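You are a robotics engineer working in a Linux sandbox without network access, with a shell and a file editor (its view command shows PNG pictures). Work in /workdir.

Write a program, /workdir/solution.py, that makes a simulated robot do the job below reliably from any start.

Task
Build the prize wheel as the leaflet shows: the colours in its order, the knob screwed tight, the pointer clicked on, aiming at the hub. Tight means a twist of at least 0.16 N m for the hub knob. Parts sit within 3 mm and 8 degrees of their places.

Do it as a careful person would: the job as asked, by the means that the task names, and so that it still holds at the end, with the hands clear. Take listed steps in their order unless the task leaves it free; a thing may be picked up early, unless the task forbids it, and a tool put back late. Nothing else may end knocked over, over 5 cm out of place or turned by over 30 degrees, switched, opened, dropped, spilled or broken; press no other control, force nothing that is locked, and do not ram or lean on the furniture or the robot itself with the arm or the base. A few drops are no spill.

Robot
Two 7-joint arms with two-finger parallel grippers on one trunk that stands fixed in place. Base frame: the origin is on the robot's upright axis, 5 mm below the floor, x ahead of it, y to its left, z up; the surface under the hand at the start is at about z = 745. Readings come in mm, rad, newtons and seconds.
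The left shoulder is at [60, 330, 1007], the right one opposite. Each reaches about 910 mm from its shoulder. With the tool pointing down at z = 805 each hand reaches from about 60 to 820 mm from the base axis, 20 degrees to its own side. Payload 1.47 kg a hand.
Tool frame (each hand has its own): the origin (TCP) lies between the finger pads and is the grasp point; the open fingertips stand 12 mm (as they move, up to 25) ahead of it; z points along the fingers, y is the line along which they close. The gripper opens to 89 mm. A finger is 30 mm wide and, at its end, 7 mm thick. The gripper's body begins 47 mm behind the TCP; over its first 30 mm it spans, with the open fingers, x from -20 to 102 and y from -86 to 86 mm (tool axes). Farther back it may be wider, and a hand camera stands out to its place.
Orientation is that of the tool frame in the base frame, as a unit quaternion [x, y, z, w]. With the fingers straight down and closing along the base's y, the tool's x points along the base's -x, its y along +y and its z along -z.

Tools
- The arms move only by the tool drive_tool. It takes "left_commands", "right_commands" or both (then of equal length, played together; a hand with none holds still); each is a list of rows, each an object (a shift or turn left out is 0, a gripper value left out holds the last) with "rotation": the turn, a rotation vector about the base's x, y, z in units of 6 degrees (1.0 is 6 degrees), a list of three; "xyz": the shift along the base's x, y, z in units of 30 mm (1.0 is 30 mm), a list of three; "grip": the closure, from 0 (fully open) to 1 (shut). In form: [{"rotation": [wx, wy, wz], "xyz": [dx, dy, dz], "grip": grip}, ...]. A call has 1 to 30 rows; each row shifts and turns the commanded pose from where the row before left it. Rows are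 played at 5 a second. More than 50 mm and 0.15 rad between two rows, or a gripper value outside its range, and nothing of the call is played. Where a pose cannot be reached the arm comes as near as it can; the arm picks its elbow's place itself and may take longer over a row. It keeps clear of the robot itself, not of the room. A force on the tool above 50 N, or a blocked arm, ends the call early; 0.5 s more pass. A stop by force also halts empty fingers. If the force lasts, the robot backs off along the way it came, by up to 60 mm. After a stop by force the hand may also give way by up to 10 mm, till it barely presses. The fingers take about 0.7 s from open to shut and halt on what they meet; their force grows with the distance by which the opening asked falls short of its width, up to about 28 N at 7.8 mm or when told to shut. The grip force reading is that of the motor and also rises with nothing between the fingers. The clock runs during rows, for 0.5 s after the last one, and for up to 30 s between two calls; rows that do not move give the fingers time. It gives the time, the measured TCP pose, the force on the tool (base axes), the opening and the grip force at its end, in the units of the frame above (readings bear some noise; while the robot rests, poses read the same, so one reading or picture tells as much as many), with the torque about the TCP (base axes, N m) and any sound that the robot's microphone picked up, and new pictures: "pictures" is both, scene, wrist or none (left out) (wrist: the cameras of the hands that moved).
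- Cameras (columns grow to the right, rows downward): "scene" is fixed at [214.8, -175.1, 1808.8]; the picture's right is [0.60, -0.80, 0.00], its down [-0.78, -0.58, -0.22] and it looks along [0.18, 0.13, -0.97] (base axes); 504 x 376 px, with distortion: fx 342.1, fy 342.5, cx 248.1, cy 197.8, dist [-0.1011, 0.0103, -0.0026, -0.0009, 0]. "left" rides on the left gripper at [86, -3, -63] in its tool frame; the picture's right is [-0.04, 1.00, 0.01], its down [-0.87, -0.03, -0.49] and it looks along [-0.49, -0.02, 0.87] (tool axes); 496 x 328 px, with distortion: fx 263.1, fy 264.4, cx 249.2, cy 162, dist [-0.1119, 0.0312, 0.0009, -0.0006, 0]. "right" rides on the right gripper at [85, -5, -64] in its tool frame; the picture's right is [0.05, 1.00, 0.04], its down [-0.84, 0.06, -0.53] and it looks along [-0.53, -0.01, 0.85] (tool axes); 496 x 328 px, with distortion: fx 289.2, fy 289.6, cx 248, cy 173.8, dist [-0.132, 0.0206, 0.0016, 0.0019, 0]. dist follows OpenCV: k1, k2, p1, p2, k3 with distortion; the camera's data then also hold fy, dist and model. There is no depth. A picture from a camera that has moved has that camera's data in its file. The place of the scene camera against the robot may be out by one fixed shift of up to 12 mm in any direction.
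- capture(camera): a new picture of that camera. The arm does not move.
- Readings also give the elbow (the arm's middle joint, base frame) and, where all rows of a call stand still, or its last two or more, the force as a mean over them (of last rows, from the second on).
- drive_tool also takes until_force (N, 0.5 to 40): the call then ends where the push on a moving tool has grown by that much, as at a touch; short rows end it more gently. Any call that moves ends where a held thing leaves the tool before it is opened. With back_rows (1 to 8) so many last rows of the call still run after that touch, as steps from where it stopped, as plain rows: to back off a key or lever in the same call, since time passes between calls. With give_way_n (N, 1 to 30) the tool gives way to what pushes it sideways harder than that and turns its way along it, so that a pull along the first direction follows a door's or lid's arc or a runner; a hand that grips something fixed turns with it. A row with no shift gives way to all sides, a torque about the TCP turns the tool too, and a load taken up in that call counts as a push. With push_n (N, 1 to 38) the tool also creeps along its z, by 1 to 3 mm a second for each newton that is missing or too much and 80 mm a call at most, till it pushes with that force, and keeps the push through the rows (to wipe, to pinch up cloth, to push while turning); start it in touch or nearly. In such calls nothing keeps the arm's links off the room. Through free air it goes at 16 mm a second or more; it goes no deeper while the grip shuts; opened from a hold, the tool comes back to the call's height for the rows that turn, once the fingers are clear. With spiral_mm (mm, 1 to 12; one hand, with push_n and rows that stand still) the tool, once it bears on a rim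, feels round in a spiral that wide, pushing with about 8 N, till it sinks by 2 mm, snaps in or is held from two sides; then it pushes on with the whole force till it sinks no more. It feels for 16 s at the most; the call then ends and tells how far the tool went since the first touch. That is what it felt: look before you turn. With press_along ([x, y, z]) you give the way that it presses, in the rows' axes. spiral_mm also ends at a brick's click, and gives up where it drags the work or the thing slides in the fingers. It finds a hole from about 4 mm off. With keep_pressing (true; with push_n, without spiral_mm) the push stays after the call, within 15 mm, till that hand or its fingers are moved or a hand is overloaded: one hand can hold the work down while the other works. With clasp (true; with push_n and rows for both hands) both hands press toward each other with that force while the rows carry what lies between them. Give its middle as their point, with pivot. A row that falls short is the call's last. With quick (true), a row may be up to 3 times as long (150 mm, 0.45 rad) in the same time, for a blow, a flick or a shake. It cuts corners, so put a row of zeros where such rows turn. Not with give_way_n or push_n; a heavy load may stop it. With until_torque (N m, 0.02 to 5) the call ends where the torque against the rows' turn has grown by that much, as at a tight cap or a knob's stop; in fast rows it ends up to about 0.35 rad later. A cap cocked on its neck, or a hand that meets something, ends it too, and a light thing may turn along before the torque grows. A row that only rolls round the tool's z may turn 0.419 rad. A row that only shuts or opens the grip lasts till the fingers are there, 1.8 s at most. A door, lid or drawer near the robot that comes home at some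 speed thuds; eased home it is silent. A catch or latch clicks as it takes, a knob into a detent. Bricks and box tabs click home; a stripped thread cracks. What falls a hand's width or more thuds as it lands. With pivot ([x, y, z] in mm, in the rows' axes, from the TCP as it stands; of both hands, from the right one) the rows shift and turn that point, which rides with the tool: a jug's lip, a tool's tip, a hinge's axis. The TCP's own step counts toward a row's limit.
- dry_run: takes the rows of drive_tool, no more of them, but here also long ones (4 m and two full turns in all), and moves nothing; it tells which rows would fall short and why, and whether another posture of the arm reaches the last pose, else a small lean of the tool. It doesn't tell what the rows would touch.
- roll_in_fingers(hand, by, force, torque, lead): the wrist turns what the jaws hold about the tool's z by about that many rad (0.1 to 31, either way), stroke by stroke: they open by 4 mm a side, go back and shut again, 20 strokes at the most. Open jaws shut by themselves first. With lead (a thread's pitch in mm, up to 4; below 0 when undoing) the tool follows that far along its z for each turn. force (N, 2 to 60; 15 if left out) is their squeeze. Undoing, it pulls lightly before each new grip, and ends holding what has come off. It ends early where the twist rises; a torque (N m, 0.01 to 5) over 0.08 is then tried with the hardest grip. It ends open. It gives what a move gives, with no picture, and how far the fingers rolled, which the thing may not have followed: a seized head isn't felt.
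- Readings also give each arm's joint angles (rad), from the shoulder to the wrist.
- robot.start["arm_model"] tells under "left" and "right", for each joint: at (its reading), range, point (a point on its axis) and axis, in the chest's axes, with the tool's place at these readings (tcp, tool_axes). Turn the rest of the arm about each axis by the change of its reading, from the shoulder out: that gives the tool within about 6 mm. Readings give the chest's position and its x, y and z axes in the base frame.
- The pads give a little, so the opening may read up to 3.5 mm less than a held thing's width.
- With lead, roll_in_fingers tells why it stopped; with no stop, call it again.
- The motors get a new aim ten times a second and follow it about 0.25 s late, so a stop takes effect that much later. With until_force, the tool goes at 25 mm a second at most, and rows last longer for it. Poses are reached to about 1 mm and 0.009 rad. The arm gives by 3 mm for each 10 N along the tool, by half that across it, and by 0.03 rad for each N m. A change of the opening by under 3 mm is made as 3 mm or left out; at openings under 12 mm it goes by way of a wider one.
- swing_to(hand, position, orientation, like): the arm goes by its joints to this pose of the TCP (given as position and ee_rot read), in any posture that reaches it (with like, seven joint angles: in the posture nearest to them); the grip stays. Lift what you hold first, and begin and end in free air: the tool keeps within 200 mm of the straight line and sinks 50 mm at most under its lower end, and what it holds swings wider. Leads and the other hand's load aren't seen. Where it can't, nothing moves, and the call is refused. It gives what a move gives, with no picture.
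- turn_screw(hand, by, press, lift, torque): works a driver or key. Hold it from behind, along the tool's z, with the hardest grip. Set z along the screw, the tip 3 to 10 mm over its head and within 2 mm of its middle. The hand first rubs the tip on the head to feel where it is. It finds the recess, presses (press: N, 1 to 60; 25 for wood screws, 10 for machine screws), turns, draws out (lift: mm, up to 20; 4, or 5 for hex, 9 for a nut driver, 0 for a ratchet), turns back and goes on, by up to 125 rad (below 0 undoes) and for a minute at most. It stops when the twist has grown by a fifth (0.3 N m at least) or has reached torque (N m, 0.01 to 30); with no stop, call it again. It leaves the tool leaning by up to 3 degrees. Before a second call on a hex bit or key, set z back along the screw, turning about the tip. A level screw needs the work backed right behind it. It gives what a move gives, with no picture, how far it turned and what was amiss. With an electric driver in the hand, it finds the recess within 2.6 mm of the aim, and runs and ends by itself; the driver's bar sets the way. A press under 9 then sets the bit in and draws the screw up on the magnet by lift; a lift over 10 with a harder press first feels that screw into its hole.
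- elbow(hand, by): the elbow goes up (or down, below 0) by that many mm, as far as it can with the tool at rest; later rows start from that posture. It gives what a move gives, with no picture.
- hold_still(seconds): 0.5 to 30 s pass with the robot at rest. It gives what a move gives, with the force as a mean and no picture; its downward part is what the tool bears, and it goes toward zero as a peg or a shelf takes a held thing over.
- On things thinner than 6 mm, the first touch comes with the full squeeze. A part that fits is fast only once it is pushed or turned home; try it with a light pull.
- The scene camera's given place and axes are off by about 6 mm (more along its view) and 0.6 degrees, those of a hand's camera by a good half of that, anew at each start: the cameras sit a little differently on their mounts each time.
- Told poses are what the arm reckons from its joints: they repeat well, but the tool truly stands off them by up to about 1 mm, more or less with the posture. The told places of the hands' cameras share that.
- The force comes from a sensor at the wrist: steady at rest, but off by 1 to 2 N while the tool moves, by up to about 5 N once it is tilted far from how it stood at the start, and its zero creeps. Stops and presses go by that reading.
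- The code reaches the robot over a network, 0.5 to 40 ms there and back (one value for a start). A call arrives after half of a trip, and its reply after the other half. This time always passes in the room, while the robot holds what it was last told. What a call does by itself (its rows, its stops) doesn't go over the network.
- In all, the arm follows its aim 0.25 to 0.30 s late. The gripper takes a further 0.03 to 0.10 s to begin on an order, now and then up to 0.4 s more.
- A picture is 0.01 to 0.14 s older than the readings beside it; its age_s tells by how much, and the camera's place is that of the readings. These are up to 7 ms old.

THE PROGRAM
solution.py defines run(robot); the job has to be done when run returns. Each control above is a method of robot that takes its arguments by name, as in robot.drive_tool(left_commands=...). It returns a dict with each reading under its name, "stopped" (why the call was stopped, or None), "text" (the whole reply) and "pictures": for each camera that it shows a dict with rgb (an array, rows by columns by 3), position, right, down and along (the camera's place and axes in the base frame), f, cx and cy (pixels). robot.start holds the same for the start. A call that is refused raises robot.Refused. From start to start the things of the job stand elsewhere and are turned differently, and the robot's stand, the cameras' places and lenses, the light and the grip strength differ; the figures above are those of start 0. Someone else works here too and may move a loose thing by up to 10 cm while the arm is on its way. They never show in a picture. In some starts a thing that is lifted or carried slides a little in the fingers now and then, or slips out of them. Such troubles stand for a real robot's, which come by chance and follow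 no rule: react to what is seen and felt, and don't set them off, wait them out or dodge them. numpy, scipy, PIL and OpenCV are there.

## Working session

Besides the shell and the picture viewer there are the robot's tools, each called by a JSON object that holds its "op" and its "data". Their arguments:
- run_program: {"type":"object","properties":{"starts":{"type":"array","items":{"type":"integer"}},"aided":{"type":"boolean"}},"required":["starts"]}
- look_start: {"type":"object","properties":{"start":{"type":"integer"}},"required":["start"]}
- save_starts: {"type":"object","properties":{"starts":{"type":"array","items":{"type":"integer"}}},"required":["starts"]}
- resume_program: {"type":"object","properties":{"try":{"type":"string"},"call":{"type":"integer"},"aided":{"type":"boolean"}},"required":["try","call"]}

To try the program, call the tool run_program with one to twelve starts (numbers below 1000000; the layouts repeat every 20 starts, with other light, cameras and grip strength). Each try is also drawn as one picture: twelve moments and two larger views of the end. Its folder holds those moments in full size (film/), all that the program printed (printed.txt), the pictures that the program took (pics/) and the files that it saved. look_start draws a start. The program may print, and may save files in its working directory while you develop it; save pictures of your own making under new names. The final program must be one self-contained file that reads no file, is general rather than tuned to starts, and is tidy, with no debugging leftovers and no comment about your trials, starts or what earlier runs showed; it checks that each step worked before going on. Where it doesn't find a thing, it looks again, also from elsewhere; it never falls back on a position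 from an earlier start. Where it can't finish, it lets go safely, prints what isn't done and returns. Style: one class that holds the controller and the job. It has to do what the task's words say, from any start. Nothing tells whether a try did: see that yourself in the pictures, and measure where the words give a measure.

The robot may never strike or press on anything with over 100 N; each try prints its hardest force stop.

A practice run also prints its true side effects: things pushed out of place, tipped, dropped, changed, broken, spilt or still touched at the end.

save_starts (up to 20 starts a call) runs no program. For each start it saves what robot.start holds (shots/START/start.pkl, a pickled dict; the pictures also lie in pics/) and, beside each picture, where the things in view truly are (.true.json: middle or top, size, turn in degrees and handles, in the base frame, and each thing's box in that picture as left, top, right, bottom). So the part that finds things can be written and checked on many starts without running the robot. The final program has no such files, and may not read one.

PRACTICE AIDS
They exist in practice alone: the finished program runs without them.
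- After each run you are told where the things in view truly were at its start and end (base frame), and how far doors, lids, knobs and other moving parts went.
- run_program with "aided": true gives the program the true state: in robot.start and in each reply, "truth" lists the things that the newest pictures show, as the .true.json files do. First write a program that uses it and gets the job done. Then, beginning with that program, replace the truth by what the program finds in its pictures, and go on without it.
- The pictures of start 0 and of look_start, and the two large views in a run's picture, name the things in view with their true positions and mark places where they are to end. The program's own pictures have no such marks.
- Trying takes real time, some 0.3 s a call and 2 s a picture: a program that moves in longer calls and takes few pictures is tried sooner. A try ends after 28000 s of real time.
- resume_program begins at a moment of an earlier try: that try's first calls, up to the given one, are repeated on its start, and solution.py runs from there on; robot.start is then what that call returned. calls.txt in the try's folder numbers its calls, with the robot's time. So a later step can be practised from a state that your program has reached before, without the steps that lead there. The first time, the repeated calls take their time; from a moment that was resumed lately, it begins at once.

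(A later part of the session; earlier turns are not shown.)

```bash
cd /workdir && cat src/40_spot.py src/50_look.py
```

```text
    # ------------------------------------------------------------------ spotting parts

    def ground_map(self, view, height):
        """A view flattened on a level plane, with its edges as complex numbers of doubled direction."""
        eye = self.eye(view)
        middle = eye[:2, 3] + eye[:2, 2] * (height - eye[2, 3]) / eye[2, 2]
        span = np.arange(-1, 1, MAP_PITCH / np.clip(1.1 * (eye[2, 3] - height), 240, 390))
        xs, ys = middle[:, None] + MAP_PITCH * (np.arange(len(span)) - len(span) / 2)
        image, valid = self.flatten(view, frame(height * UP), xs, ys)
        soft = cv2.GaussianBlur(image, (0, 0), 0.8).astype(np.uint8)
        dx, dy = (cv2.Sobel(soft, cv2.CV_32F, *order) for order in ((1, 0), (0, 1)))
        doubled = ((dx + 1j * dy) ** 2).sum(-1)
        strength = np.clip(np.sqrt(abs(doubled)) / 50, 0, 1) * (cv2.Canny(soft, 14, 22, L2gradient=True) > 0)
        strength *= cv2.erode(valid.astype(np.uint8), np.ones((3, 3), np.uint8))
        at = np.dstack([*np.meshgrid(xs, ys), np.full(valid.shape, height)]).astype(np.float32)
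        return Record(at=at, rgb=soft, valid=valid, edges=strength * doubled / (abs(doubled) + 1e-6),
                      eye=eye[:3, 3], light=np.percentile(view.rgb.max(2), 70), matches={})

    def match_outline(self, ground, kind):
        """For each cell, how well the part's outline fits there, at which turn, and the tint of its core."""
        shape, (core_y, core_radius) = self.shapes[kind], CORE[kind]
        low = shape.sharp & (abs(shape.along[:, 2]) < 0.01) & (shape.at[:, 2] < BASE_TOP)
        points = (shape.at[low, :2] @ (1, 1j) - 1j * core_y) * self.size / MAP_PITCH
        normals = shape.along[low, :2] @ (1j, -1)
        blur, half = 1.0 + 0.035 * abs(points).mean(), int(abs(points).max()) + 2
        field = cv2.GaussianBlur(np.dstack([ground.edges.real, ground.edges.imag]).astype(np.float32), (0, 0), blur)
        field *= 3.2 * blur / np.maximum(1, 3.2 * blur * norm(field, axis=2, keepdims=True))
        field = cv2.copyMakeBorder(field, half, half, half, half, cv2.BORDER_CONSTANT)
        best, best_turn = np.zeros((2, *ground.valid.shape), np.float32)
        for turn in np.arange(0, PERIOD.get(kind, 2 * np.pi), 3 * blur / half):
            cells = points * np.exp(1j * turn) + (half + 0.5) * (1 + 1j)
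            stencil = np.zeros((2 * half + 1, 2 * half + 1), np.complex64)
            np.add.at(stencil, (cells.imag.astype(int), cells.real.astype(int)),
                      (normals * np.exp(1j * turn)) ** 2 / abs(normals) / abs(normals).sum())
            score = cv2.matchTemplate(field, np.dstack([stencil.real, stencil.imag]), cv2.TM_CCORR)
            best_turn[score > best] = turn
            best = np.maximum(best, score)
        core = cv2.medianBlur(ground.rgb, 2 * round(core_radius / MAP_PITCH) + 1)
        return best * ground.valid, best_turn, tint_of(core, ground.light)

    def tint_gap(self, tint, name):
        return norm((tint - self.tints[name]) / TINTS[name][1], axis=-1)

    def core_of(self, name, pose):
        return carry(pose, (0, CORE[kind_of(name)][0] * self.size, 10))

    def spot(self, name, grounds):
        """Places where the maps show the part, the likeliest first, but for those of its lookalikes."""
        kind, found = kind_of(name), []
        for ground in grounds:
            if (kind, self.size) not in ground.matches:
                ground.matches = {(kind, self.size): self.match_outline(ground, kind)}
            outline, turns, tints = ground.matches[kind, self.size]
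            score = outline - 0.025 * self.tint_gap(tints, name) ** 2
            for cell in map(tuple, peaks(score, 0.25, 21)):
                at, tint = ground.at[cell].astype(float), tints[cell].astype(float)
                if self.leaflet is None or not self.hidden(self.leaflet.planes, at[None], ground.eye)[0]:
                    pose = frame(at, turns[cell] * UP) @ frame(-self.core_of(name, np.eye(4)))
                    found.append(Record(at=at, pose=pose, score=score[cell], tint=tint, eye=ground.eye))
        for other in {"wedge": COLOURS, "ring": ["disc"]}.get(kind, []):
            if other != name and other in self.poses:
                found = [seen for seen in found if norm((seen.at - self.core_of(other, self.poses[other]))[:2]) > 32]
        return self.distinct(found)

    @staticmethod
    def distinct(sightings):
        kept = []
        for seen in sorted(sightings, key=lambda seen: -seen.score):
            if all(norm((seen.at - other.at)[:2]) > 32 for other in kept):
                kept.append(seen)
        return kept

    # ------------------------------------------------------------------ looking about

    def look(self, hand, point, distance, yaw=None, lean=(0, 0, 0), unlike=()):
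        """A picture of a point, taken near the given yaw and lean, and from another side than some views."""
        point, options = np.array(point, float), []
        yaw = self.coordinates(hand)[6] if yaw is None else yaw
        outward, mount = unit(np.cross(point - self.shoulder[hand], UP)), self.mount(hand)
        for turn, stretch in product(all_round(24), radians(np.arange(-20, 41, 10))):
            attitude = frame(turn=lean + stretch * outward) @ spin(yaw + turn) @ FINGERS_DOWN
            ray = (attitude @ mount)[:3, :3] @ (0, -0.07, 1)
            pose = frame(point - distance * ray - (attitude @ mount)[:3, 3]) @ attitude
            if self.in_reach(hand, pose):
                sameness = sum(max(0, 0.62 - norm(ray - unit(point - view.told[:3, 3]))) for view in unlike)
                options.append((3 * abs(stretch) + abs(self.coordinates(hand, pose)[6] - yaw) + 6 * sameness
                                + self.strain(hand, pose), pose))
        for _, pose in sorted(options, key=lambda option: option[0]):
            points = self.hand_points(pose, FULL_OPENING)
            if self.clear_of_leaflet(points) and self.gap_to_parts(points) > 14 and points[:, 2].min() > self.board + 25:
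                self.travel(hand, pose, opening=None if hand in self.held else FULL_OPENING)
                return self.capture(hand)
        raise RuntimeError(f"the {hand} hand cannot get a view of {point.round()}")

    def scan(self, hand, sweep):
        """Views of the hand's side of the table; each sweep looks from other places."""
        side, swing = SIDE[hand], spin(radians((0, 35, -35)[sweep]))
        stations = [(400, 380), (600, 420), (600, 160), (400, 100)]
        return [self.look(hand, (x + 50 * sweep, side * y, self.board), 375, side * np.pi / 2 + yaw_of(swing),
                          carry(swing, (-side * radians(20), 0, 0))) for x, y in stations]

    def note_leads(self, hand, views):
        """Notes where the views show the hand's loose parts."""
        grounds = [self.ground_map(view, self.board + 7) for view in views]
        loose = [name for name in TINTS if hand_for(name) == hand and name not in self.built]
        for name in loose:
            self.poses.pop(name, None)
        if hand == "right":
            wedges = self.distinct([seen for name in loose for seen in self.spot(name, grounds) if seen.score > 0.4])
            wedges = wedges[:len(loose)]
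            gaps = np.array([self.tint_gap(seen.tint, name) for seen in wedges for name in loose])
            for wedge, colour in zip(*linear_sum_assignment(gaps.reshape(-1, len(loose)) ** 2)):
                self.poses[loose[colour]] = wedges[wedge].pose
                self.tints[loose[colour]] = (wedges[wedge].tint + TINTS[loose[colour]][0]) / 2
        for name in loose:
            sightings = self.spot(name, grounds)[:3]
            self.leads[name] = [seen.at for seen in sightings]
            if sightings:
                self.poses[name] = sightings[0].pose

    def calibrate(self, hand):
        """Finds the camera's true place on the hand, the kit's size and the stand from views all round it."""
        side, centre = SIDE[hand], carry(self.poses["stand"], (0, 15, 30))
        heading, views = bearing(centre - self.shoulder[hand]), []
        for yaw, aside, inward, distance in ((100, 0, -5, 350), (35, 0, 12, 190), (125, 20, -5, 180),
                                             (215, 0, -22, 190), (300, -20, -5, 180), (250, 0, -10, 320)):
            lean = carry(spin(heading), radians([side * aside, inward, 0]))
            views.append(self.look(hand, centre, distance, heading + side * radians(yaw), lean))
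        stand = make_body("stand", self.poses["stand"], (20, 20, 10, 1e-4, 1e-4, 0.3))
        self.fit([stand], views[::5], 14)
        for reach in (16, 6):
            self.fit([stand], views, reach, calibrate=True)
        if stand.score < 0.65:
            self.camera_error[hand] = np.eye(4)
            return False
        self.poses["stand"], self.board, self.size_slack = stand.pose, stand.pose[2, 3], 0.002
        return True

    def survey(self):
        """Finds the stand, calibrates both cameras on it, reads the leaflet and notes the loose parts."""
        for sweep in range(3):
            views, sightings = {hand: self.scan(hand, sweep) for hand in SIDE}, []
            for view, self.size in product(views["left"][2:] + views["right"][2:], (0.98, 1.1, 1.04)):
                sightings += self.spot("stand", [self.ground_map(view, self.board + 7)])
            for seen in self.distinct(sightings)[:2]:
                self.poses["stand"], self.size, self.size_slack = seen.pose, 1.04, 0.05
                if self.calibrate("right") and self.calibrate("left"):
                    self.read_leaflet()
                    for hand in SIDE:
                        self.note_leads(hand, views[hand])
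                    return
        raise RuntimeError("the stand was not found")

    def first_guesses(self, name, seen):
        """Ways in which a part may lie on the line of sight on which it was spotted."""
        upright, heights = spin(yaw_of(seen.pose)), [self.board + 10, self.board]
        if norm((seen.at - self.poses["stand"][:3, 3])[:2]) < 135:
            heights += [self.board + 27, self.board + 45, seen.at[2]]
        guesses = [(height, upright) for height in heights]
        guesses += [(height + 7, frame(turn=carry(spin(turn), (0.3, 0, 0))) @ upright)
                    for height, turn in product(heights[1::2], all_round(6))]
        if name == "pointer":
            guesses += [(height, spin(turn) @ upright @ rest)
                        for height, turn, rest in product(heights, all_round(8), POINTER_RESTS[:2])]
        ray = (seen.at - seen.eye) / (seen.at - seen.eye)[2]
        return [frame(seen.at + ray * (height - seen.at[2])) @ guess @ frame(-self.core_of(name, np.eye(4)))
                for height, guess in guesses]

    def best_fit(self, name, poses, views, tilt, reaches=(11, 8, 4)):
        """The best of the fits that start from some poses; tilt is how far they may tip."""
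        slack, behind = (8, 8, 6, tilt, tilt, 0.4), self.wheel_bodies()
        for reach in reaches:
            bodies = [self.fit([make_body(kind_of(name), pose, slack)], views, reach, behind) for pose in poses]
            bodies.sort(key=lambda body: -body.score)
            poses = [body.pose for body in bodies[:5]]
        return bodies[0]

    def fit_loose(self, name, seen, views):
        """The pose that suits the views best; unless it is clearly tilted, a part is taken to lie on a level top."""
        free = self.best_fit(name, self.first_guesses(name, seen), views, 0.2)
        middle = frame(self.core_of(name, free.pose), (bearing(free.pose[:3, 1]) - np.pi / 2) * UP)
        rests = [spin(turn) @ rest for turn in all_round(12) for rest in POINTER_RESTS] if name == "pointer" else [np.eye(4)]
        level = self.best_fit(name, [middle @ rest @ frame(-self.core_of(name, np.eye(4))) for rest in rests], views, 1e-4, (7, 4))
        free = self.best_fit(name, [free.pose, level.pose], views, 0.2, (4,))
        return level if level.score > free.score - 0.04 else free

    def examine(self, hand, name, point):
        """Locates a loose part near a point from two sides; false where it isn't there."""
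        views, extra = [], 40 * (name == "disc")
        while len(views) < 2:
            views.append(self.look(hand, point, (200, 155)[len(views)] + extra, unlike=views))
            sightings = [seen for seen in self.spot(name, [self.ground_map(views[-1], point[2])])
                         if norm(seen.at - point) < (140, 30)[len(views) - 1]]
            if not sightings:
                return False
            seen = max(sightings, key=lambda seen: seen.score - norm(seen.at - point) / 600)
            point = seen.at
        body = self.fit_loose(name, seen, views)
        if body.score > 0.55:
            self.poses[name], self.leads[name] = body.pose, [self.core_of(name, body.pose)]
        return body.score > 0.55

    def find(self, name):
        hand = hand_for(name)
        for sweep in range(4):
            if sweep:
                self.note_leads(hand, self.scan(hand, sweep - 1))
            if any(self.examine(hand, name, point) for point in self.leads[name]):
                return
        raise RuntimeError(f"the {name} was not found")

    # ------------------------------------------------------------------ the leaflet

    def place_leaflet(self, view):
        """Places the leaflet by the two drawings of the finished wheel, where many hues meet."""
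        ground = self.ground_map(view, self.board + 30)
        a, b = tint_of(ground.rgb).transpose(2, 0, 1)[:2]
        mean_a, mean_b, aa, bb, ab = (cv2.GaussianBlur(field, (0, 0), 9) for field in (a, b, a * a, b * b, a * b))
        variety = np.maximum((aa - mean_a ** 2) * (bb - mean_b ** 2) - (ab - mean_a * mean_b) ** 2, 0) ** 0.25
        cells, best = list(map(tuple, peaks(variety * ground.valid, 0.22, 31))), -np.inf
        for left, right in product(cells, cells):
            across, middle = ground.at[left] - ground.at[right], (ground.at[left] + ground.at[right]) / 2
            yaw = bearing(across) - np.pi / 2
            score = min(variety[left], variety[right]) - abs(norm(across) - 196) / 400 - middle[0] / 4000
            if abs(norm(across) - 196) < 28 and abs(yaw) < radians(30) and score > best:
                best, pose = score, frame(middle, yaw * UP) @ frame((-28, 0, -40))
                self.leaflet = Record(pose=pose, middle=middle, planes=[ConvexHull(carry(pose, EASEL)).equations],
                                      drawing=frame(ground.at[right], yaw * UP) @ SHEET)
        return best > -np.inf

    def read_colours(self, view, wheel, radius):
        """The colours of a wheel's six sectors, clockwise from its y axis."""
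        patch = [(r * np.sin(a), r * np.cos(a), 0) for r in np.linspace(0.5, 0.85, 8) * radius
                 for a in np.linspace(-0.3, 0.3, 9)]
        pixels = self.project(view, [carry(wheel @ spin(-k * np.pi / 3), patch) for k in range(6)])
        tints = tint_of(np.median(sample(view.smooth, pixels), axis=1))[:, :2]
        known = np.array([TINTS[name][0][:2] for name in COLOURS])
        tints, known = tints - tints.mean(0), known - known.mean(0)
        order = linear_sum_assignment(tints @ known.T, maximize=True)[1]
        likeness = (tints * known[order]).sum() / (norm(tints) * norm(known) + 1e-9)
        return [COLOURS[k] for k in order] if likeness > 0.9 else []

    def read_drawing(self, view):
        """The order in the drawing of the wheel from above."""
        grid = np.arange(-60.0, 61.0)
        image, valid = self.flatten(view, self.leaflet.drawing, grid, grid)
        ink = valid & (norm(np.log((image + 8) / (np.median(image, axis=(0, 1)) + 8)), axis=2) > 0.4)
        ink = cv2.morphologyEx(ink.astype(np.uint8), cv2.MORPH_CLOSE, np.ones((5, 5), np.uint8))
        _, radius, _, (column, row) = cv2.minMaxLoc(cv2.distanceTransform(ink, cv2.DIST_L2, 5))
        wheel = self.leaflet.drawing @ frame((grid[column], grid[row], 0))
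        return self.read_colours(view, wheel, radius) if 21 < radius < 35 else []

    def read_leaflet(self):
        """Reads the order of the colours until two pictures agree."""
        for aside in (40, -120, 180):
            if not self.place_leaflet(self.look("left", (740, aside, self.board + 70), 470, 0.1, (0, -0.35, 0))):
                continue
            readings = []
            for distance in (340, 270, 300):
                view = self.look("left", self.leaflet.middle, distance, yaw_of(self.leaflet.pose))
                readings.append(self.place_leaflet(view) and self.read_drawing(view))
                if readings[-1] and readings.count(readings[-1]) > 1:
                    self.order = readings[-1]
                    return
        raise RuntimeError("the leaflet could not be read")
```

```bash
cd /workdir && cat src/60_wheel.py src/99_run.py
```

```text
    # ------------------------------------------------------------------ the wheel

    def hub(self):
        """The stand's pose; once the disc hides its foot, the disc tells best where the axle is."""
        stand = self.poses["stand"]
        if "disc" not in self.built:
            return stand
        axle = np.r_[self.poses["disc"][:2, 3], stand[2, 3]]
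        return frame(axle, (bearing(carry(stand, (0, POST_OUT * self.size, 0)) - axle) - np.pi / 2) * UP)

    def seats(self, name):
        """The poses in which a part is in its place."""
        if name in COLOURS:
            pocket = self.poses["disc"] @ spin(-self.order.index(name) * np.pi / 3)
            return [pocket @ frame(self.size * np.array([0, PEG_OUT, POCKET_FLOOR]))]
        if name == "pointer":
            return [frame(carry(self.poses["stand"], self.size * np.array([0, POST_OUT, POINTER_SEAT])), yaw_of(self.hub()) * UP)]
        height, count = {"ring": (BASE_TOP, 12), "disc": (BASE_TOP + RING_HEIGHT, 6), "knob": (KNOB_SEAT, 12)}[name]
        return [raised(self.hub(), self.size * height) @ spin(turn) for turn in all_round(count)]

    def wheel_bodies(self):
        return [make_body(kind_of(name), self.poses[name], (1.5, 1.5, 0.4, 1e-4, 1e-4, 0.03)) for name in self.built]

    def track_wheel(self, views, reach, *parts):
        """Fits parts together with the stand and the disc; false where neither shows in its place."""
        self.poses["stand"] = self.hub()
        bodies = dict(zip(self.built, self.wheel_bodies()))
        large = {name: bodies.pop(name) for name in ("stand", "disc") if name in bodies}
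        self.fit([*parts, *large.values()], views, reach, list(bodies.values()))
        shown = {name: body.pose for name, body in large.items() if body.seen > 60 and body.score > 0.55}
        self.poses.update(shown)
        self.poses.update({name: self.seats(name)[0] for name in bodies})
        return bool(shown)

    def find_wheel(self, hand):
        """Finds the wheel anew, in case it was pushed."""
        name, views = "disc" if "disc" in self.built else "stand", []
        for _ in range(3):
            middle = self.core_of(name, self.poses[name])
            views.append(self.look(hand, middle, 320, unlike=views))
            ground = self.ground_map(views[-1], middle[2])
            outline, turns, _ = self.match_outline(ground, name)
            cell = np.unravel_index(np.argmax(outline * (norm(ground.at - middle, axis=2) < 140)), outline.shape)
            for part in self.built:
                self.poses[part] = frame(ground.at[cell] - middle) @ self.poses[part]
            self.poses[name] = self.poses[name] @ spin(wrap(turns[cell] - yaw_of(self.poses[name]), np.pi / 3))
            if self.track_wheel(views, 10) and self.track_wheel(views, 5):
                return
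        raise RuntimeError("the wheel was not found again")

    def is_seated(self, name):
        """Looks from two sides whether a part sits in its place."""
        hand, views = hand_for(name), []
        point = (self.seats(name)[0][:3, 3] + carry(self.poses["stand"], (0, 30, 50))) / 2
        corners = self.size * self.shapes[kind_of(name)].corners
        for _ in range(2):
            views.append(self.look(hand, point, 190, unlike=views))
        for reach in (8, 4):
            part = make_body(kind_of(name), self.seats(name)[0], (3, 3, 3, 0.04, 0.04, 0.06))
            self.track_wheel(views, reach, part)
            self.poses[name], self.leads[name] = part.pose, [self.core_of(name, part.pose)]
            miss = norm(carry(part.pose, corners) - carry(self.seats(name)[0], corners), axis=1).max()
            if part.score > 0.55 and miss < SEAT_TOLERANCE:
                return True
        return False

    # ------------------------------------------------------------------ taking and putting

    def grips(self, name):
        """Ways to grip a part: the tool's pose in the part's frame, and how far it leans."""
        width, floor, top = self.size * np.array(HOLD[kind_of(name)])
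        turns, foot = range(0, 360, 15), np.eye(4)
        if name == "pointer":
            turns = (90, 270)
        if self.lies_on_side(name):
            up = self.poses[name][2, :3]
            roll = np.arctan2(up[1], abs(up[0]))
            foot = (frame((0, 0, 8.3 * self.size), (0, np.sign(up[0]) * np.pi / 2, 0)) @ frame(turn=(-roll, 0, 0))
                    @ frame((0, -10.5, -8.6 * self.size)))
            floor = 1.3
        grips = []
        for turn, lean, cant in product(radians(turns), radians(np.arange(-40, 41, 8)), (0, -0.22, 0.22)):
            sine, cosine, middle = abs(np.sin(lean)), np.cos(lean), min(top - 2, floor + 8)
            depth = (middle - floor - max(9 * sine, 15 * sine - 6 * cosine)) / cosine - abs(cant) * (width / 2 + 7)
            pose = (foot @ frame(middle * UP, turn * UP) @ frame(turn=(0, lean, 0)) @ frame(turn=(cant, 0, 0))
                    @ FINGERS_DOWN @ frame((depth - fingertip(width)) * UP))
            if depth > 1 or not cant:
                grips.append(Record(pose=pose, lean=abs(lean) + 8 * abs(cant), width=width, spare=top - floor - 5))
        return grips

    def lies_on_side(self, name):
        return name == "pointer" and tilt_of(self.poses[name]) > radians(50)

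    def crowding(self, name, pose, opening):
        """How near the hand comes to other parts; infinite where it would touch the leaflet or the table."""
        if not self.clear_of_room(pose, opening):
            return np.inf
        return max(0, 2 - self.gap_to_parts(self.hand_points(pose, opening), but=name))

    def choose_grip(self, hand, name, grips, targets, shunned=()):
        """The best grip that suits both where the part lies and one of the targets, with that target's index."""
        options, yaw = [], self.coordinates(hand)[6]
        for grip in grips:
            pose = self.poses[name] @ grip.pose
            if self.in_reach(hand, pose):
                cost = (3 * grip.lean + self.strain(hand, pose) + 0.1 * abs(self.coordinates(hand, pose)[6] - yaw)
                        + 4 * abs(pose[2, 1]) + 3 * sum((pose[:3, 1] @ axis) ** 2 for axis in shunned))
                options += [(cost + self.strain(hand, goal) + 0.05 * norm(goal[:3, 0] - pose[:3, 0]), grip, index)
                            for index, goal in enumerate(targets @ grip.pose) if self.in_reach(hand, goal)]
        least, best = np.inf, None
        for cost, grip, index in sorted(options, key=lambda option: option[0]):
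            if cost >= least:
                break
            cost += sum(self.crowding(name, pose @ grip.pose, grip.width + 14) for pose in (self.poses[name], targets[index]))
            if cost < least:
                least, best = cost, (grip, index)
        return best

    def close_on(self, hand, name, pose, width):
        """Shuts the fingers on a part, which then lies centred and square between them."""
        self.set_opening(hand, 0)
        if abs(self.opening(hand) - width + 0.8) > 3:
            raise RuntimeError(f"the fingers shut to {self.opening(hand)} mm, which is not the {name}")
        inside = inv(self.tool(hand)) @ pose
        middle = carry(inside, (0, 0, self.size * np.mean(HOLD[kind_of(name)][1:])))
        axis = inside[:3, 2]
        square = (0, np.sign(axis[1]), 0) if abs(axis[1]) > 0.7 else unit(axis * (1, 0, 1))
        inside = frame(middle * (1, 0, 1), np.cross(axis, square)) @ frame(-middle) @ inside
        self.held[hand] = Record(name=name, pose=inside, width=self.opening(hand))
        self.poses.pop(name, None)

    def take(self, hand, name, grip):
        goal = self.poses[name] @ grip.pose
        up = unit(UP - goal[2, 1] * goal[:3, 1])
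        self.travel(hand, frame((grip.spare + 16) * up) @ goal, opening=grip.width + 14)
        self.settle(hand, frame((grip.spare + 14) * up) @ goal)
        if not self.move(hand, goal, step=5, until_force=4):
            self.shunned.append(goal[:3, 1])
            if steps_between(goal, self.tool(hand))[2] > grip.spare:
                raise RuntimeError(f"the fingers met something beside the {name}")
            self.move(hand, raised(self.aim[hand], 0.8))
        self.close_on(hand, name, self.poses[name], grip.width)
        if not self.move(hand, frame(12 * up) @ self.aim[hand], step=5, until_force=8):
            self.release(hand)
            raise RuntimeError(f"the {name} did not come up")

    def carry_to(self, hand, pose):
        """Brings the held part to a pose."""
        held = self.held[hand]
        corners = carry(held.pose, self.size * self.shapes[kind_of(held.name)].corners)
        goal = pose @ inv(held.pose)
        self.travel(hand, goal, hang=max(28, *(-(corners @ tool[2, :3]).min() for tool in (self.aim[hand], goal))))

    def release(self, hand):
        """Lets go, and draws the hand up."""
        self.held.pop(hand, None)
        if self.opening(hand) > 3:
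            self.set_opening(hand, self.opening(hand) + 12)
        self.move(hand, raised(self.tool(hand), 30), step=15)

    def spare_places(self, name):
        """Poses for a part on the free board to either side of the stand."""
        beside = frame(self.poses["stand"][:3, 3]) @ spin(yaw_of(self.leaflet.pose))
        spots = carry(beside, [(x, side * y, 0) for x in (10, -30, 50) for y in range(130, 280, 20) for side in (1, -1)])
        room = {other: norm(self.shapes[kind_of(other)].corners[:, :2], axis=1).max() * self.size for other in TINTS}
        gaps = np.min([norm((spots - pose[:3, 3])[:, :2], axis=1) - room[other] - room[name]
                       for other, pose in self.poses.items() if other != name], axis=0)
        rests = [raised(rest, 8.5) @ frame(-8.5 * UP) for rest in POINTER_RESTS] if name == "pointer" else [np.eye(4)]
        return [frame(spot, turn * UP) @ rest for spot in spots[gaps >= min(18, gaps.max())][:6]
                for turn in all_round(8) for rest in rests]

    def set_down(self, hand, pose):
        held = self.held[hand]
        self.carry_to(hand, raised(pose, 14))
        self.move(hand, raised(pose, -13) @ inv(held.pose), step=3, until_force=4)
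        self.poses[held.name] = self.tool(hand) @ held.pose
        self.leads[held.name] = [self.core_of(held.name, self.poses[held.name])]
        self.release(hand)

    def pick_for(self, name, targets, suits=lambda grip: True):
        """Picks a part up so that it can go to one of the targets, by way of a spare place if need be."""
        hand = hand_for(name)
        for _ in range(3):
            grips = list(filter(suits, self.grips(name)))
            choice = self.choose_grip(hand, name, grips, targets, self.shunned)
            if choice:
                self.take(hand, name, choice[0])
                return choice[1]
            grips = [grip for grip in grips if any(self.in_reach(hand, target @ grip.pose) for target in targets)]
            places = [place for place in self.spare_places(name)
                      if any(self.strain(hand, place @ grip.pose) < 0.2 for grip in grips)]
            choice = places and self.choose_grip(hand, name, self.grips(name), places[:24], self.shunned)
            if not choice:
                break
            self.take(hand, name, choice[0])
            self.set_down(hand, places[choice[1]])
            self.find(name)
        raise RuntimeError(f"the {name} lies out of reach")

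    def put_aside(self, hand):
        """Stands the held part on a spare place that its own hand reaches too."""
        held = self.held[hand]
        self.set_down(hand, min(self.spare_places(held.name), key=lambda place: (
            self.strain(hand, place @ inv(held.pose)) + self.crowding(held.name, place @ inv(held.pose), held.width + 14)
            - min(40, self.wrist_room(hand_for(held.name), place @ FINGERS_DOWN)[0]) / 200)))

    def stand_pointer_up(self):
        """The left hand lifts the lying pointer by its ends; the right takes it from its top and stands it down."""
        sides = (1, -1)
        meetings = [frame((430, 0, self.board + 200), (np.pi / 4, 0, 0)) @ spin(side * np.pi / 2) for side in sides]
        index = self.pick_for("pointer", meetings, lambda grip: -0.2 < grip.pose[1, 2] < 0.15)
        side = sides[index]
        self.carry_to("left", meetings[index])
        self.fit_held("left", self.capture("left"), 8)
        pose, length = self.tool("left") @ self.held["left"].pose, POINTER_LENGTH * self.size
        goal = (pose @ frame((-2 * side, -10.2 * self.size, 3.5 + fingertip(length)), (side < 0) * np.pi * UP) @ FINGERS_DOWN)
        self.reach("right", goal @ frame((0, 0, -110)), goal @ frame((0, 0, -32)), opening=length + 14)
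        self.reach("right", goal, step=5, until_force=5)
        self.close_on("right", "pointer", pose, length)
        self.held["right"].pose = inv(goal) @ pose
        self.set_opening("left", self.held.pop("left").width + 10)
        self.reach("left", self.aim["left"] @ frame((0, 0, -90)), step=20)
        self.put_aside("right")

    # ------------------------------------------------------------------ fitting parts

    def fit_held(self, hand, view, reach):
        """Measures how the part lies in the fingers; true where the wheel shows in its place too."""
        held = self.held[hand]
        part = make_body(kind_of(held.name), held.pose, (1.5, 0.3, 0.3, 0.005, 0.01, 0.05), held=True)
        shown = self.track_wheel([view], reach, part)
        if part.score < 0.45:
            raise RuntimeError(f"the {held.name} no longer lies in the fingers as it did")
        held.pose = part.pose
        return shown

    def line_up(self, hand, name, index):
        """Holds the part just over its place; gives the tool's pose with the part in that place."""
        hover = ENTRY[kind_of(name)] * self.size + 6
        self.carry_to(hand, raised(self.seats(name)[index], max(hover + 18, 50)))
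        for reach in (8, 4):
            if not self.fit_held(hand, self.capture(hand), reach) and name != "disc":
                raise RuntimeError("the wheel is not where it was")
            goal = self.seats(name)[index] @ inv(self.held[hand].pose)
            self.settle(hand, raised(goal, hover))
        return goal

    def lower(self, hand, goal, force, beyond=1.5):
        """Lowers the tool to the goal or until it bears on something; gives the height that is left."""
        left = self.aim[hand][2, 3] - goal[2, 3]
        self.move(hand, raised(self.aim[hand], -left - beyond), step=4, until_force=force)
        return self.tool(hand)[2, 3] - goal[2, 3]

    def slip_on(self, hand, goal, short):
        """Lowers a part over the axle or the pin until it is at most so far short, feeling for the hole."""
        for _ in range(3):
            if self.lower(hand, goal, 5) < short:
                return
            self.play(hand, [{"xyz": [0, 0, 0]}] * 3, push_n=6, spiral_mm=3, press_along=(-UP).tolist())
            self.aim[hand] = self.tool(hand)
        raise RuntimeError(f"the {self.held[hand].name} did not go on")

    def screw_knob(self, hand):
        del self.held[hand]
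        for _ in range(6):
            self.now = self.robot.roll_in_fingers(hand=hand, by=25, force=25, torque=KNOB_TORQUE, lead=THREAD_PITCH)
            self.aim[hand] = self.tool(hand)
            if self.now["stopped"]:
                break
        if "torque" not in (self.now["stopped"] or ""):
            raise RuntimeError(f"the knob did not come tight ({self.now['stopped']})")

    def click_pointer(self, hand, goal):
        """Presses the pointer home with the shut fingertips, step by step, and yields to forces from the side."""
        top = goal @ self.held[hand].pose @ frame((HOLD["pointer"][2] * self.size + fingertip(0)) * UP)
        goal = frame(top[:3, 3]) @ spin(yaw_of(goal @ FINGERS_DOWN)) @ FINGERS_DOWN
        self.release(hand)
        self.set_opening(hand, 0)
        self.settle(hand, raised(goal, 8))
        free, push = np.array(self.now[hand + "_force"]), np.zeros(3)
        for _ in range(20):
            if "heard: snap" in self.now["text"]:
                return
            if norm(push) > PRESS_LIMIT or self.now["stopped"]:
                break
            self.shift(hand, np.r_[np.clip(push[:2] / 8, -1, 1), -3 if push[2] < 33 else -1.5])
            push = self.now[hand + "_force"] - free
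        raise RuntimeError("the pointer did not click")

    def put_in_place(self, name):
        hand = hand_for(name)
        self.find(name)
        if self.lies_on_side(name):
            self.stand_pointer_up()
            self.find(name)
        index = self.pick_for(name, self.seats(name), lambda grip: name != "knob" or not grip.lean)
        goal = self.line_up(hand, name, index)
        if name in COLOURS:
            if self.lower(hand, goal, 4, beyond=0) > 3:
                raise RuntimeError(f"the {name} did not sink into its pocket")
        else:
            self.slip_on(hand, goal, {"knob": ENTRY["knob"] * self.size - 1.2, "pointer": 7}.get(name, 4))
        if name == "knob":
            self.screw_knob(hand)
        if name == "pointer":
            self.click_pointer(hand, goal)
        self.release(hand)

    def free_hands(self):
        """After a setback: draws the hands back, looks for the wheel and puts aside what is still held."""
        for hand in ("right", "left"):
            self.aim[hand], held = self.tool(hand), self.held.get(hand)
            if not held or self.opening(hand) < held.width - 4:
                self.set_opening(hand, self.opening(hand) + 12)
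                if self.held.pop(hand, None):
                    self.leads[held.name].insert(0, np.r_[self.aim[hand][:2, 3], self.board + 10])
            way = UP if self.aim[hand][2, 3] < self.board + 150 else -self.aim[hand][:3, 2]
            self.move(hand, frame(70 * way) @ self.aim[hand], step=5, until_force=15)
        self.find_wheel(next(iter(self.held), "left"))
        for hand in list(self.held):
            self.put_aside(hand)

    def install(self, name):
        self.shunned = []
        for _ in range(ATTEMPTS):
            try:
                self.put_in_place(name)
                if not self.is_seated(name):
                    self.find_wheel(hand_for(name))
                    if not self.is_seated(name):
                        raise RuntimeError(f"the {name} is not in its place yet")
                self.built.append(name)
                return
            except RuntimeError as setback:
                print(setback)
                self.free_hands()
        raise RuntimeError(f"the {name} could not be fitted")

    def run(self):
        try:
            for hand in SIDE:
                self.capture(hand)
            self.survey()
            for name in ["ring", "disc", "knob", *self.order, "pointer"]:
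                self.install(name)
            print("the wheel is built:", ", ".join(self.order))
        except (RuntimeError, self.robot.Refused) as trouble:
            print(f"{trouble}; not fitted:", ", ".join(name for name in TINTS if name not in self.built))
        for hand in SIDE:
            self.park(hand)

def run(robot):
    PrizeWheelJob(robot).run()
```

```bash
cd /workdir; cat dev/log.py; cat dev/sm.sh; cat dev/ed.py dev/dump.py 2>/dev/null; ls dev runs
```

```text
import pickle, time, traceback
np.set_printoptions(precision=1,suppress=True,linewidth=200)
NAMES={'stand':'wheel stand','disc':'wheel disc','ring':'bearing ring','knob':'hub knob','pointer':'wheel pointer'}
NAMES.update({c:c+' prize wedge' for c in ('red','orange','yellow','green','blue','purple')})
def true_size(T): return (T['wheel disc']['size'][0]/176+T['wheel stand']['size'][1]/191.5)/2
def true_centre(name):
    return {'stand':(0,26.1,36),'disc':(0,0,15.4),'ring':(0,0,5.9),'knob':(0,0,10.7),'pointer':(0,-10.2,8.6)}.get(name,(0,-21,13.1))
def true_pose(T,name):
    t=T[NAMES[name]]
    return frame(t['centre'],(0,0,radians(t['yaw'])))@frame(-np.array(true_centre(name))*true_size(T))
def true_leaflet(T):
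    L=T['wheel leaflet']; return frame(L['centre'][:2]+[L['foot_top_z'][0]],(0,0,radians(L['yaw']+90)))@frame((-95*L['size'][0]/396,0,0))
def true_error(T,name,pose):
    t=T[NAMES[name]]; per={'disc':60,'ring':1e-6,'knob':1e-6}.get(name,360)
    return np.r_[carry(pose,np.array(true_centre(name))*true_size(T))-t['centre'],wrap(np.degrees(bearing(pose[:3,0]))-t['yaw'],per),np.degrees(tilt_of(pose))-t['tilt']]
class Spy:
    def __init__(s,r,j): s.r=r; s.j=j; s.start=r.start; s.Refused=r.Refused
    def __getattr__(s,n):
        def call(**k):
            j=s.j; j.calls+=1; r=getattr(s.r,n)(**k)
            for x in r.get('truth') or []: j.T[x['name']]=x
            if n!='capture':
                h=k.get('hand') or ('left' if 'left_commands' in k else 'right')
                ex=[l[:150] for l in r['text'].split('\n') if not l.startswith(('left_','right_','chest','t:','truth','pictures','left joints','right joints'))]
                o={a:b for a,b in k.items() if 'commands' not in a}
                if ex or o: j.log('   ',n,h,o,r[h+'_position'],'F',r[h+'_force'],'M',r[h+'_torque'][2],'w',r[h+'_grip_width'],[e.replace("the force on the tool changed by as much as was asked; the commanded pose now lies on the row's line, as far along as","FORCE") for e in ex])
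            return r
        return call
class Dev(PrizeWheelJob):
    def __init__(s,robot):
        s.T={x['name']:x for x in robot.start.get('truth') or []}; s.calls=0; s.f=open('log.txt','w'); s.views=[]; s.fits=[]; s.states={}
        super().__init__(Spy(robot,s))
    def log(s,*a): print('[%d %.0f]'%(s.calls,s.now['t']),*a,file=s.f,flush=True)
    def err(s,n,pose):
        try: return true_error(s.T,n,pose)
        except KeyError: return pose[:3,3]
    def capture(s,h):
        v=super().capture(h); v.truth={n:s.T[n] for n in s.T if n in NAMES.values()}; v.id=len(s.views); v.call=s.calls; c=Record(**v.__dict__); del c.smooth,c.free; c.rgb=cv2.imencode('.jpg',v.rgb,[cv2.IMWRITE_JPEG_QUALITY,98,cv2.IMWRITE_JPEG_SAMPLING_FACTOR,cv2.IMWRITE_JPEG_SAMPLING_FACTOR_444])[1]; s.views.append(c); return v
    def fit(s,bodies,views,reach=8.0,behind=(),calibrate=False):
        r=super().fit(bodies,views,reach,behind,calibrate); s.last=Record(bodies=bodies,views=[v.id for v in views],behind=behind,reach=reach); return r
    def keep(s,tag,n):
        s.last.tag=tag; s.last.name=n; s.fits.append(s.last); return 'f%d'%(len(s.fits)-1)
    def calibrate(s,h):
        r=super().calibrate(h); s.log('calib',h,r,s.keep('calib','stand'),'%.2f size %.3f'%(s.last.bodies[0].score,s.size),s.err('stand',s.poses['stand']),steps_of(s.camera_error[h])[:3]); return r
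    def fit_loose(s,n,seen,views):
        b=super().fit_loose(n,seen,views); s.last.bodies=[b]; s.log('loose',n,s.keep('loose',n),'%.2f'%b.score,'tilt %.0f'%np.degrees(tilt_of(b.pose)),s.err(n,b.pose)); return b
    def track_wheel(s,views,reach,*parts):
        r=super().track_wheel(views,reach,*parts); part=s.last.bodies[0]; d=steps_between(part.guess,part.pose); d[3:]*=57.3
        s.log('held' if part.held else 'seat',s.cur,s.keep('held' if part.held else 'seat',s.cur),'d',d,*['| %s %.2f n%d %s'%(b.kind,b.score,b.seen,s.err(s.cur if b is part and parts else b.kind,place_of(b,views[-1]))) for b in s.last.bodies]); return r
    def take(s,h,n,g):
        s.log('take',n,'lean %.0f'%np.degrees(g.lean),'yaw %.0f'%np.degrees(s.coordinates(h,s.poses[n]@g.pose)[6]),'w %.1f'%g.width); super().take(h,n,g)
    def screw_knob(s,h):
        g=lambda:[s.T.get(NAMES[n],{}).get('yaw') for n in ('stand','disc')]
        a=g(); super().screw_knob(h); s.robot.capture(camera='scene'); s.robot.capture(camera=h); s.log('SCREWED yaw',a,g())
    def shift(s,h,d): super().shift(h,d); s.log('press',s.now[h+'_position'],s.now[h+'_force'])
    def lower(s,*a,**k): r=super().lower(*a,**k); s.log('lowered',s.cur,'%.1f'%r); return r
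    def find_wheel(s,h): s.log('FIND WHEEL',h); super().find_wheel(h)
    def scan(s,h,k): s.log('scan',h,k); return super().scan(h,k)
    def set_down(s,h,p): s.log('SET DOWN',h,p[:3,3]); return super().set_down(h,p)
    def free_hands(s): s.log('SETBACK',traceback.format_exc().strip().split('\n')[-1]); return super().free_hands()
    def state(s): return pickle.dumps({k:v for k,v in s.__dict__.items() if k not in ('robot','f','views','fits','states','shapes','now','last')})
    def install(s,n):
        s.cur=n; s.log('== install',n); s.states[n]=s.state(); super().install(n)
    def dump(s):
        import resource; s.log('rss',resource.getrusage(0).ru_maxrss//1024,'cpu %.0f'%time.process_time())
        pickle.dump((s.views,s.fits,s.states,s.state()),open('dump.pkl','wb'))
def run(robot):
    j=Dev(robot)
    try: j.run()
    finally: j.dump()
#!/bin/bash
# summary of the logs of one run number
for d in /workdir/runs/$1_*; do echo "## $(basename $d): $(grep -h rss $d/log.txt) low:$(grep -h lowered $d/log.txt | awk '{printf " %s%s",substr($4,1,2),$5}') snap: $(grep -B1 'heard: snap' $d/log.txt | grep press | sed 's/.*\] \[//') $(grep -h SCREWED $d/log.txt | sed 's/.*yaw//')"
grep -E "SETBACK|SET DOWN|FIND|spiral|heard: [^s]|left the|leant|out of reach|\] scan [a-z]* [12]" $d/log.txt | cut -c1-${2:-170}; done
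def sub(path,*pairs):
    p='/workdir/'+(path if '/' in path else [('src/'+f) for f in __import__('os').listdir('/workdir/src') if f.startswith(path)][0]); s=open(p).read()
    for a,b in zip(pairs[::2],pairs[1::2]):
        assert s.count(a)==1,(s.count(a),a)
        s=s.replace(a,b)
    open(p,'w').write(s)
def method(path,name,text):
    import re,os
    p='/workdir/src/'+[f for f in os.listdir('/workdir/src') if f.startswith(path)][0]; s=open(p).read()
    m=re.search(r'^    def %s\(.*?(?=^    def |^    @|^    # ---|\Z)'%name,s,re.S|re.M); assert m,name
    open(p,'w').write(s[:m.start()]+(text.strip('\n')+'\n\n' if text.strip() else '')+s[m.end():])
from data import *
def load(d):
    views,fits,states,state=pickle.load(open(f'/workdir/runs/{d}/dump.pkl','rb'))
    s=int(d.split('start')[1]); j=job(s%20); j.__dict__.update(pickle.loads(state))
    for v in views: v.rgb=cv2.imdecode(v.rgb,1)
    return j,views,fits,states
def show_fit(j,V,f,zoom=0,size=(480,360),pad=25):
    vs=[V[i] for i in f.views]; prep(j,vs)
    return [overlay(j,f.bodies,v,size,f.behind,pad,zoom) for v in vs]
dev:
aid.py
base.py
collect.py
data.py
dump.py
e1.py
e2.py
e3.py
e4.py
e5.py
e6.py
e7.py
ed.py
geo.py
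geo2.py
log.py
mont.py
ptr.py
shapes0.py
sm.sh
sol.py
tr.py
truepose.py
v0.py
vm.py

runs:
002_start1
003_start3
006_start3
007_start3
008_start3
009_start22
010_start20
010_start21
010_start23
010_start24
010_start25
010_start26
010_start27
010_start28
010_start29
010_start30
010_start31
010_start32
011_start33
011_start34
011_start35
011_start36
011_start37
011_start38
011_start39
011_start42
012_start3
013_start3
014_start12
014_start18
014_start2
014_start3
014_start8
014_start9
015_start2
016_start0
016_start1
016_start10
016_start17
016_start2
016_start3
016_start4
016_start5
016_start6
016_start7
016_start8
016_start9
017_start0
017_start11
017_start17
017_start3
017_start4
017_start5
017_start8
017_start9
018_start17
019_start4
```

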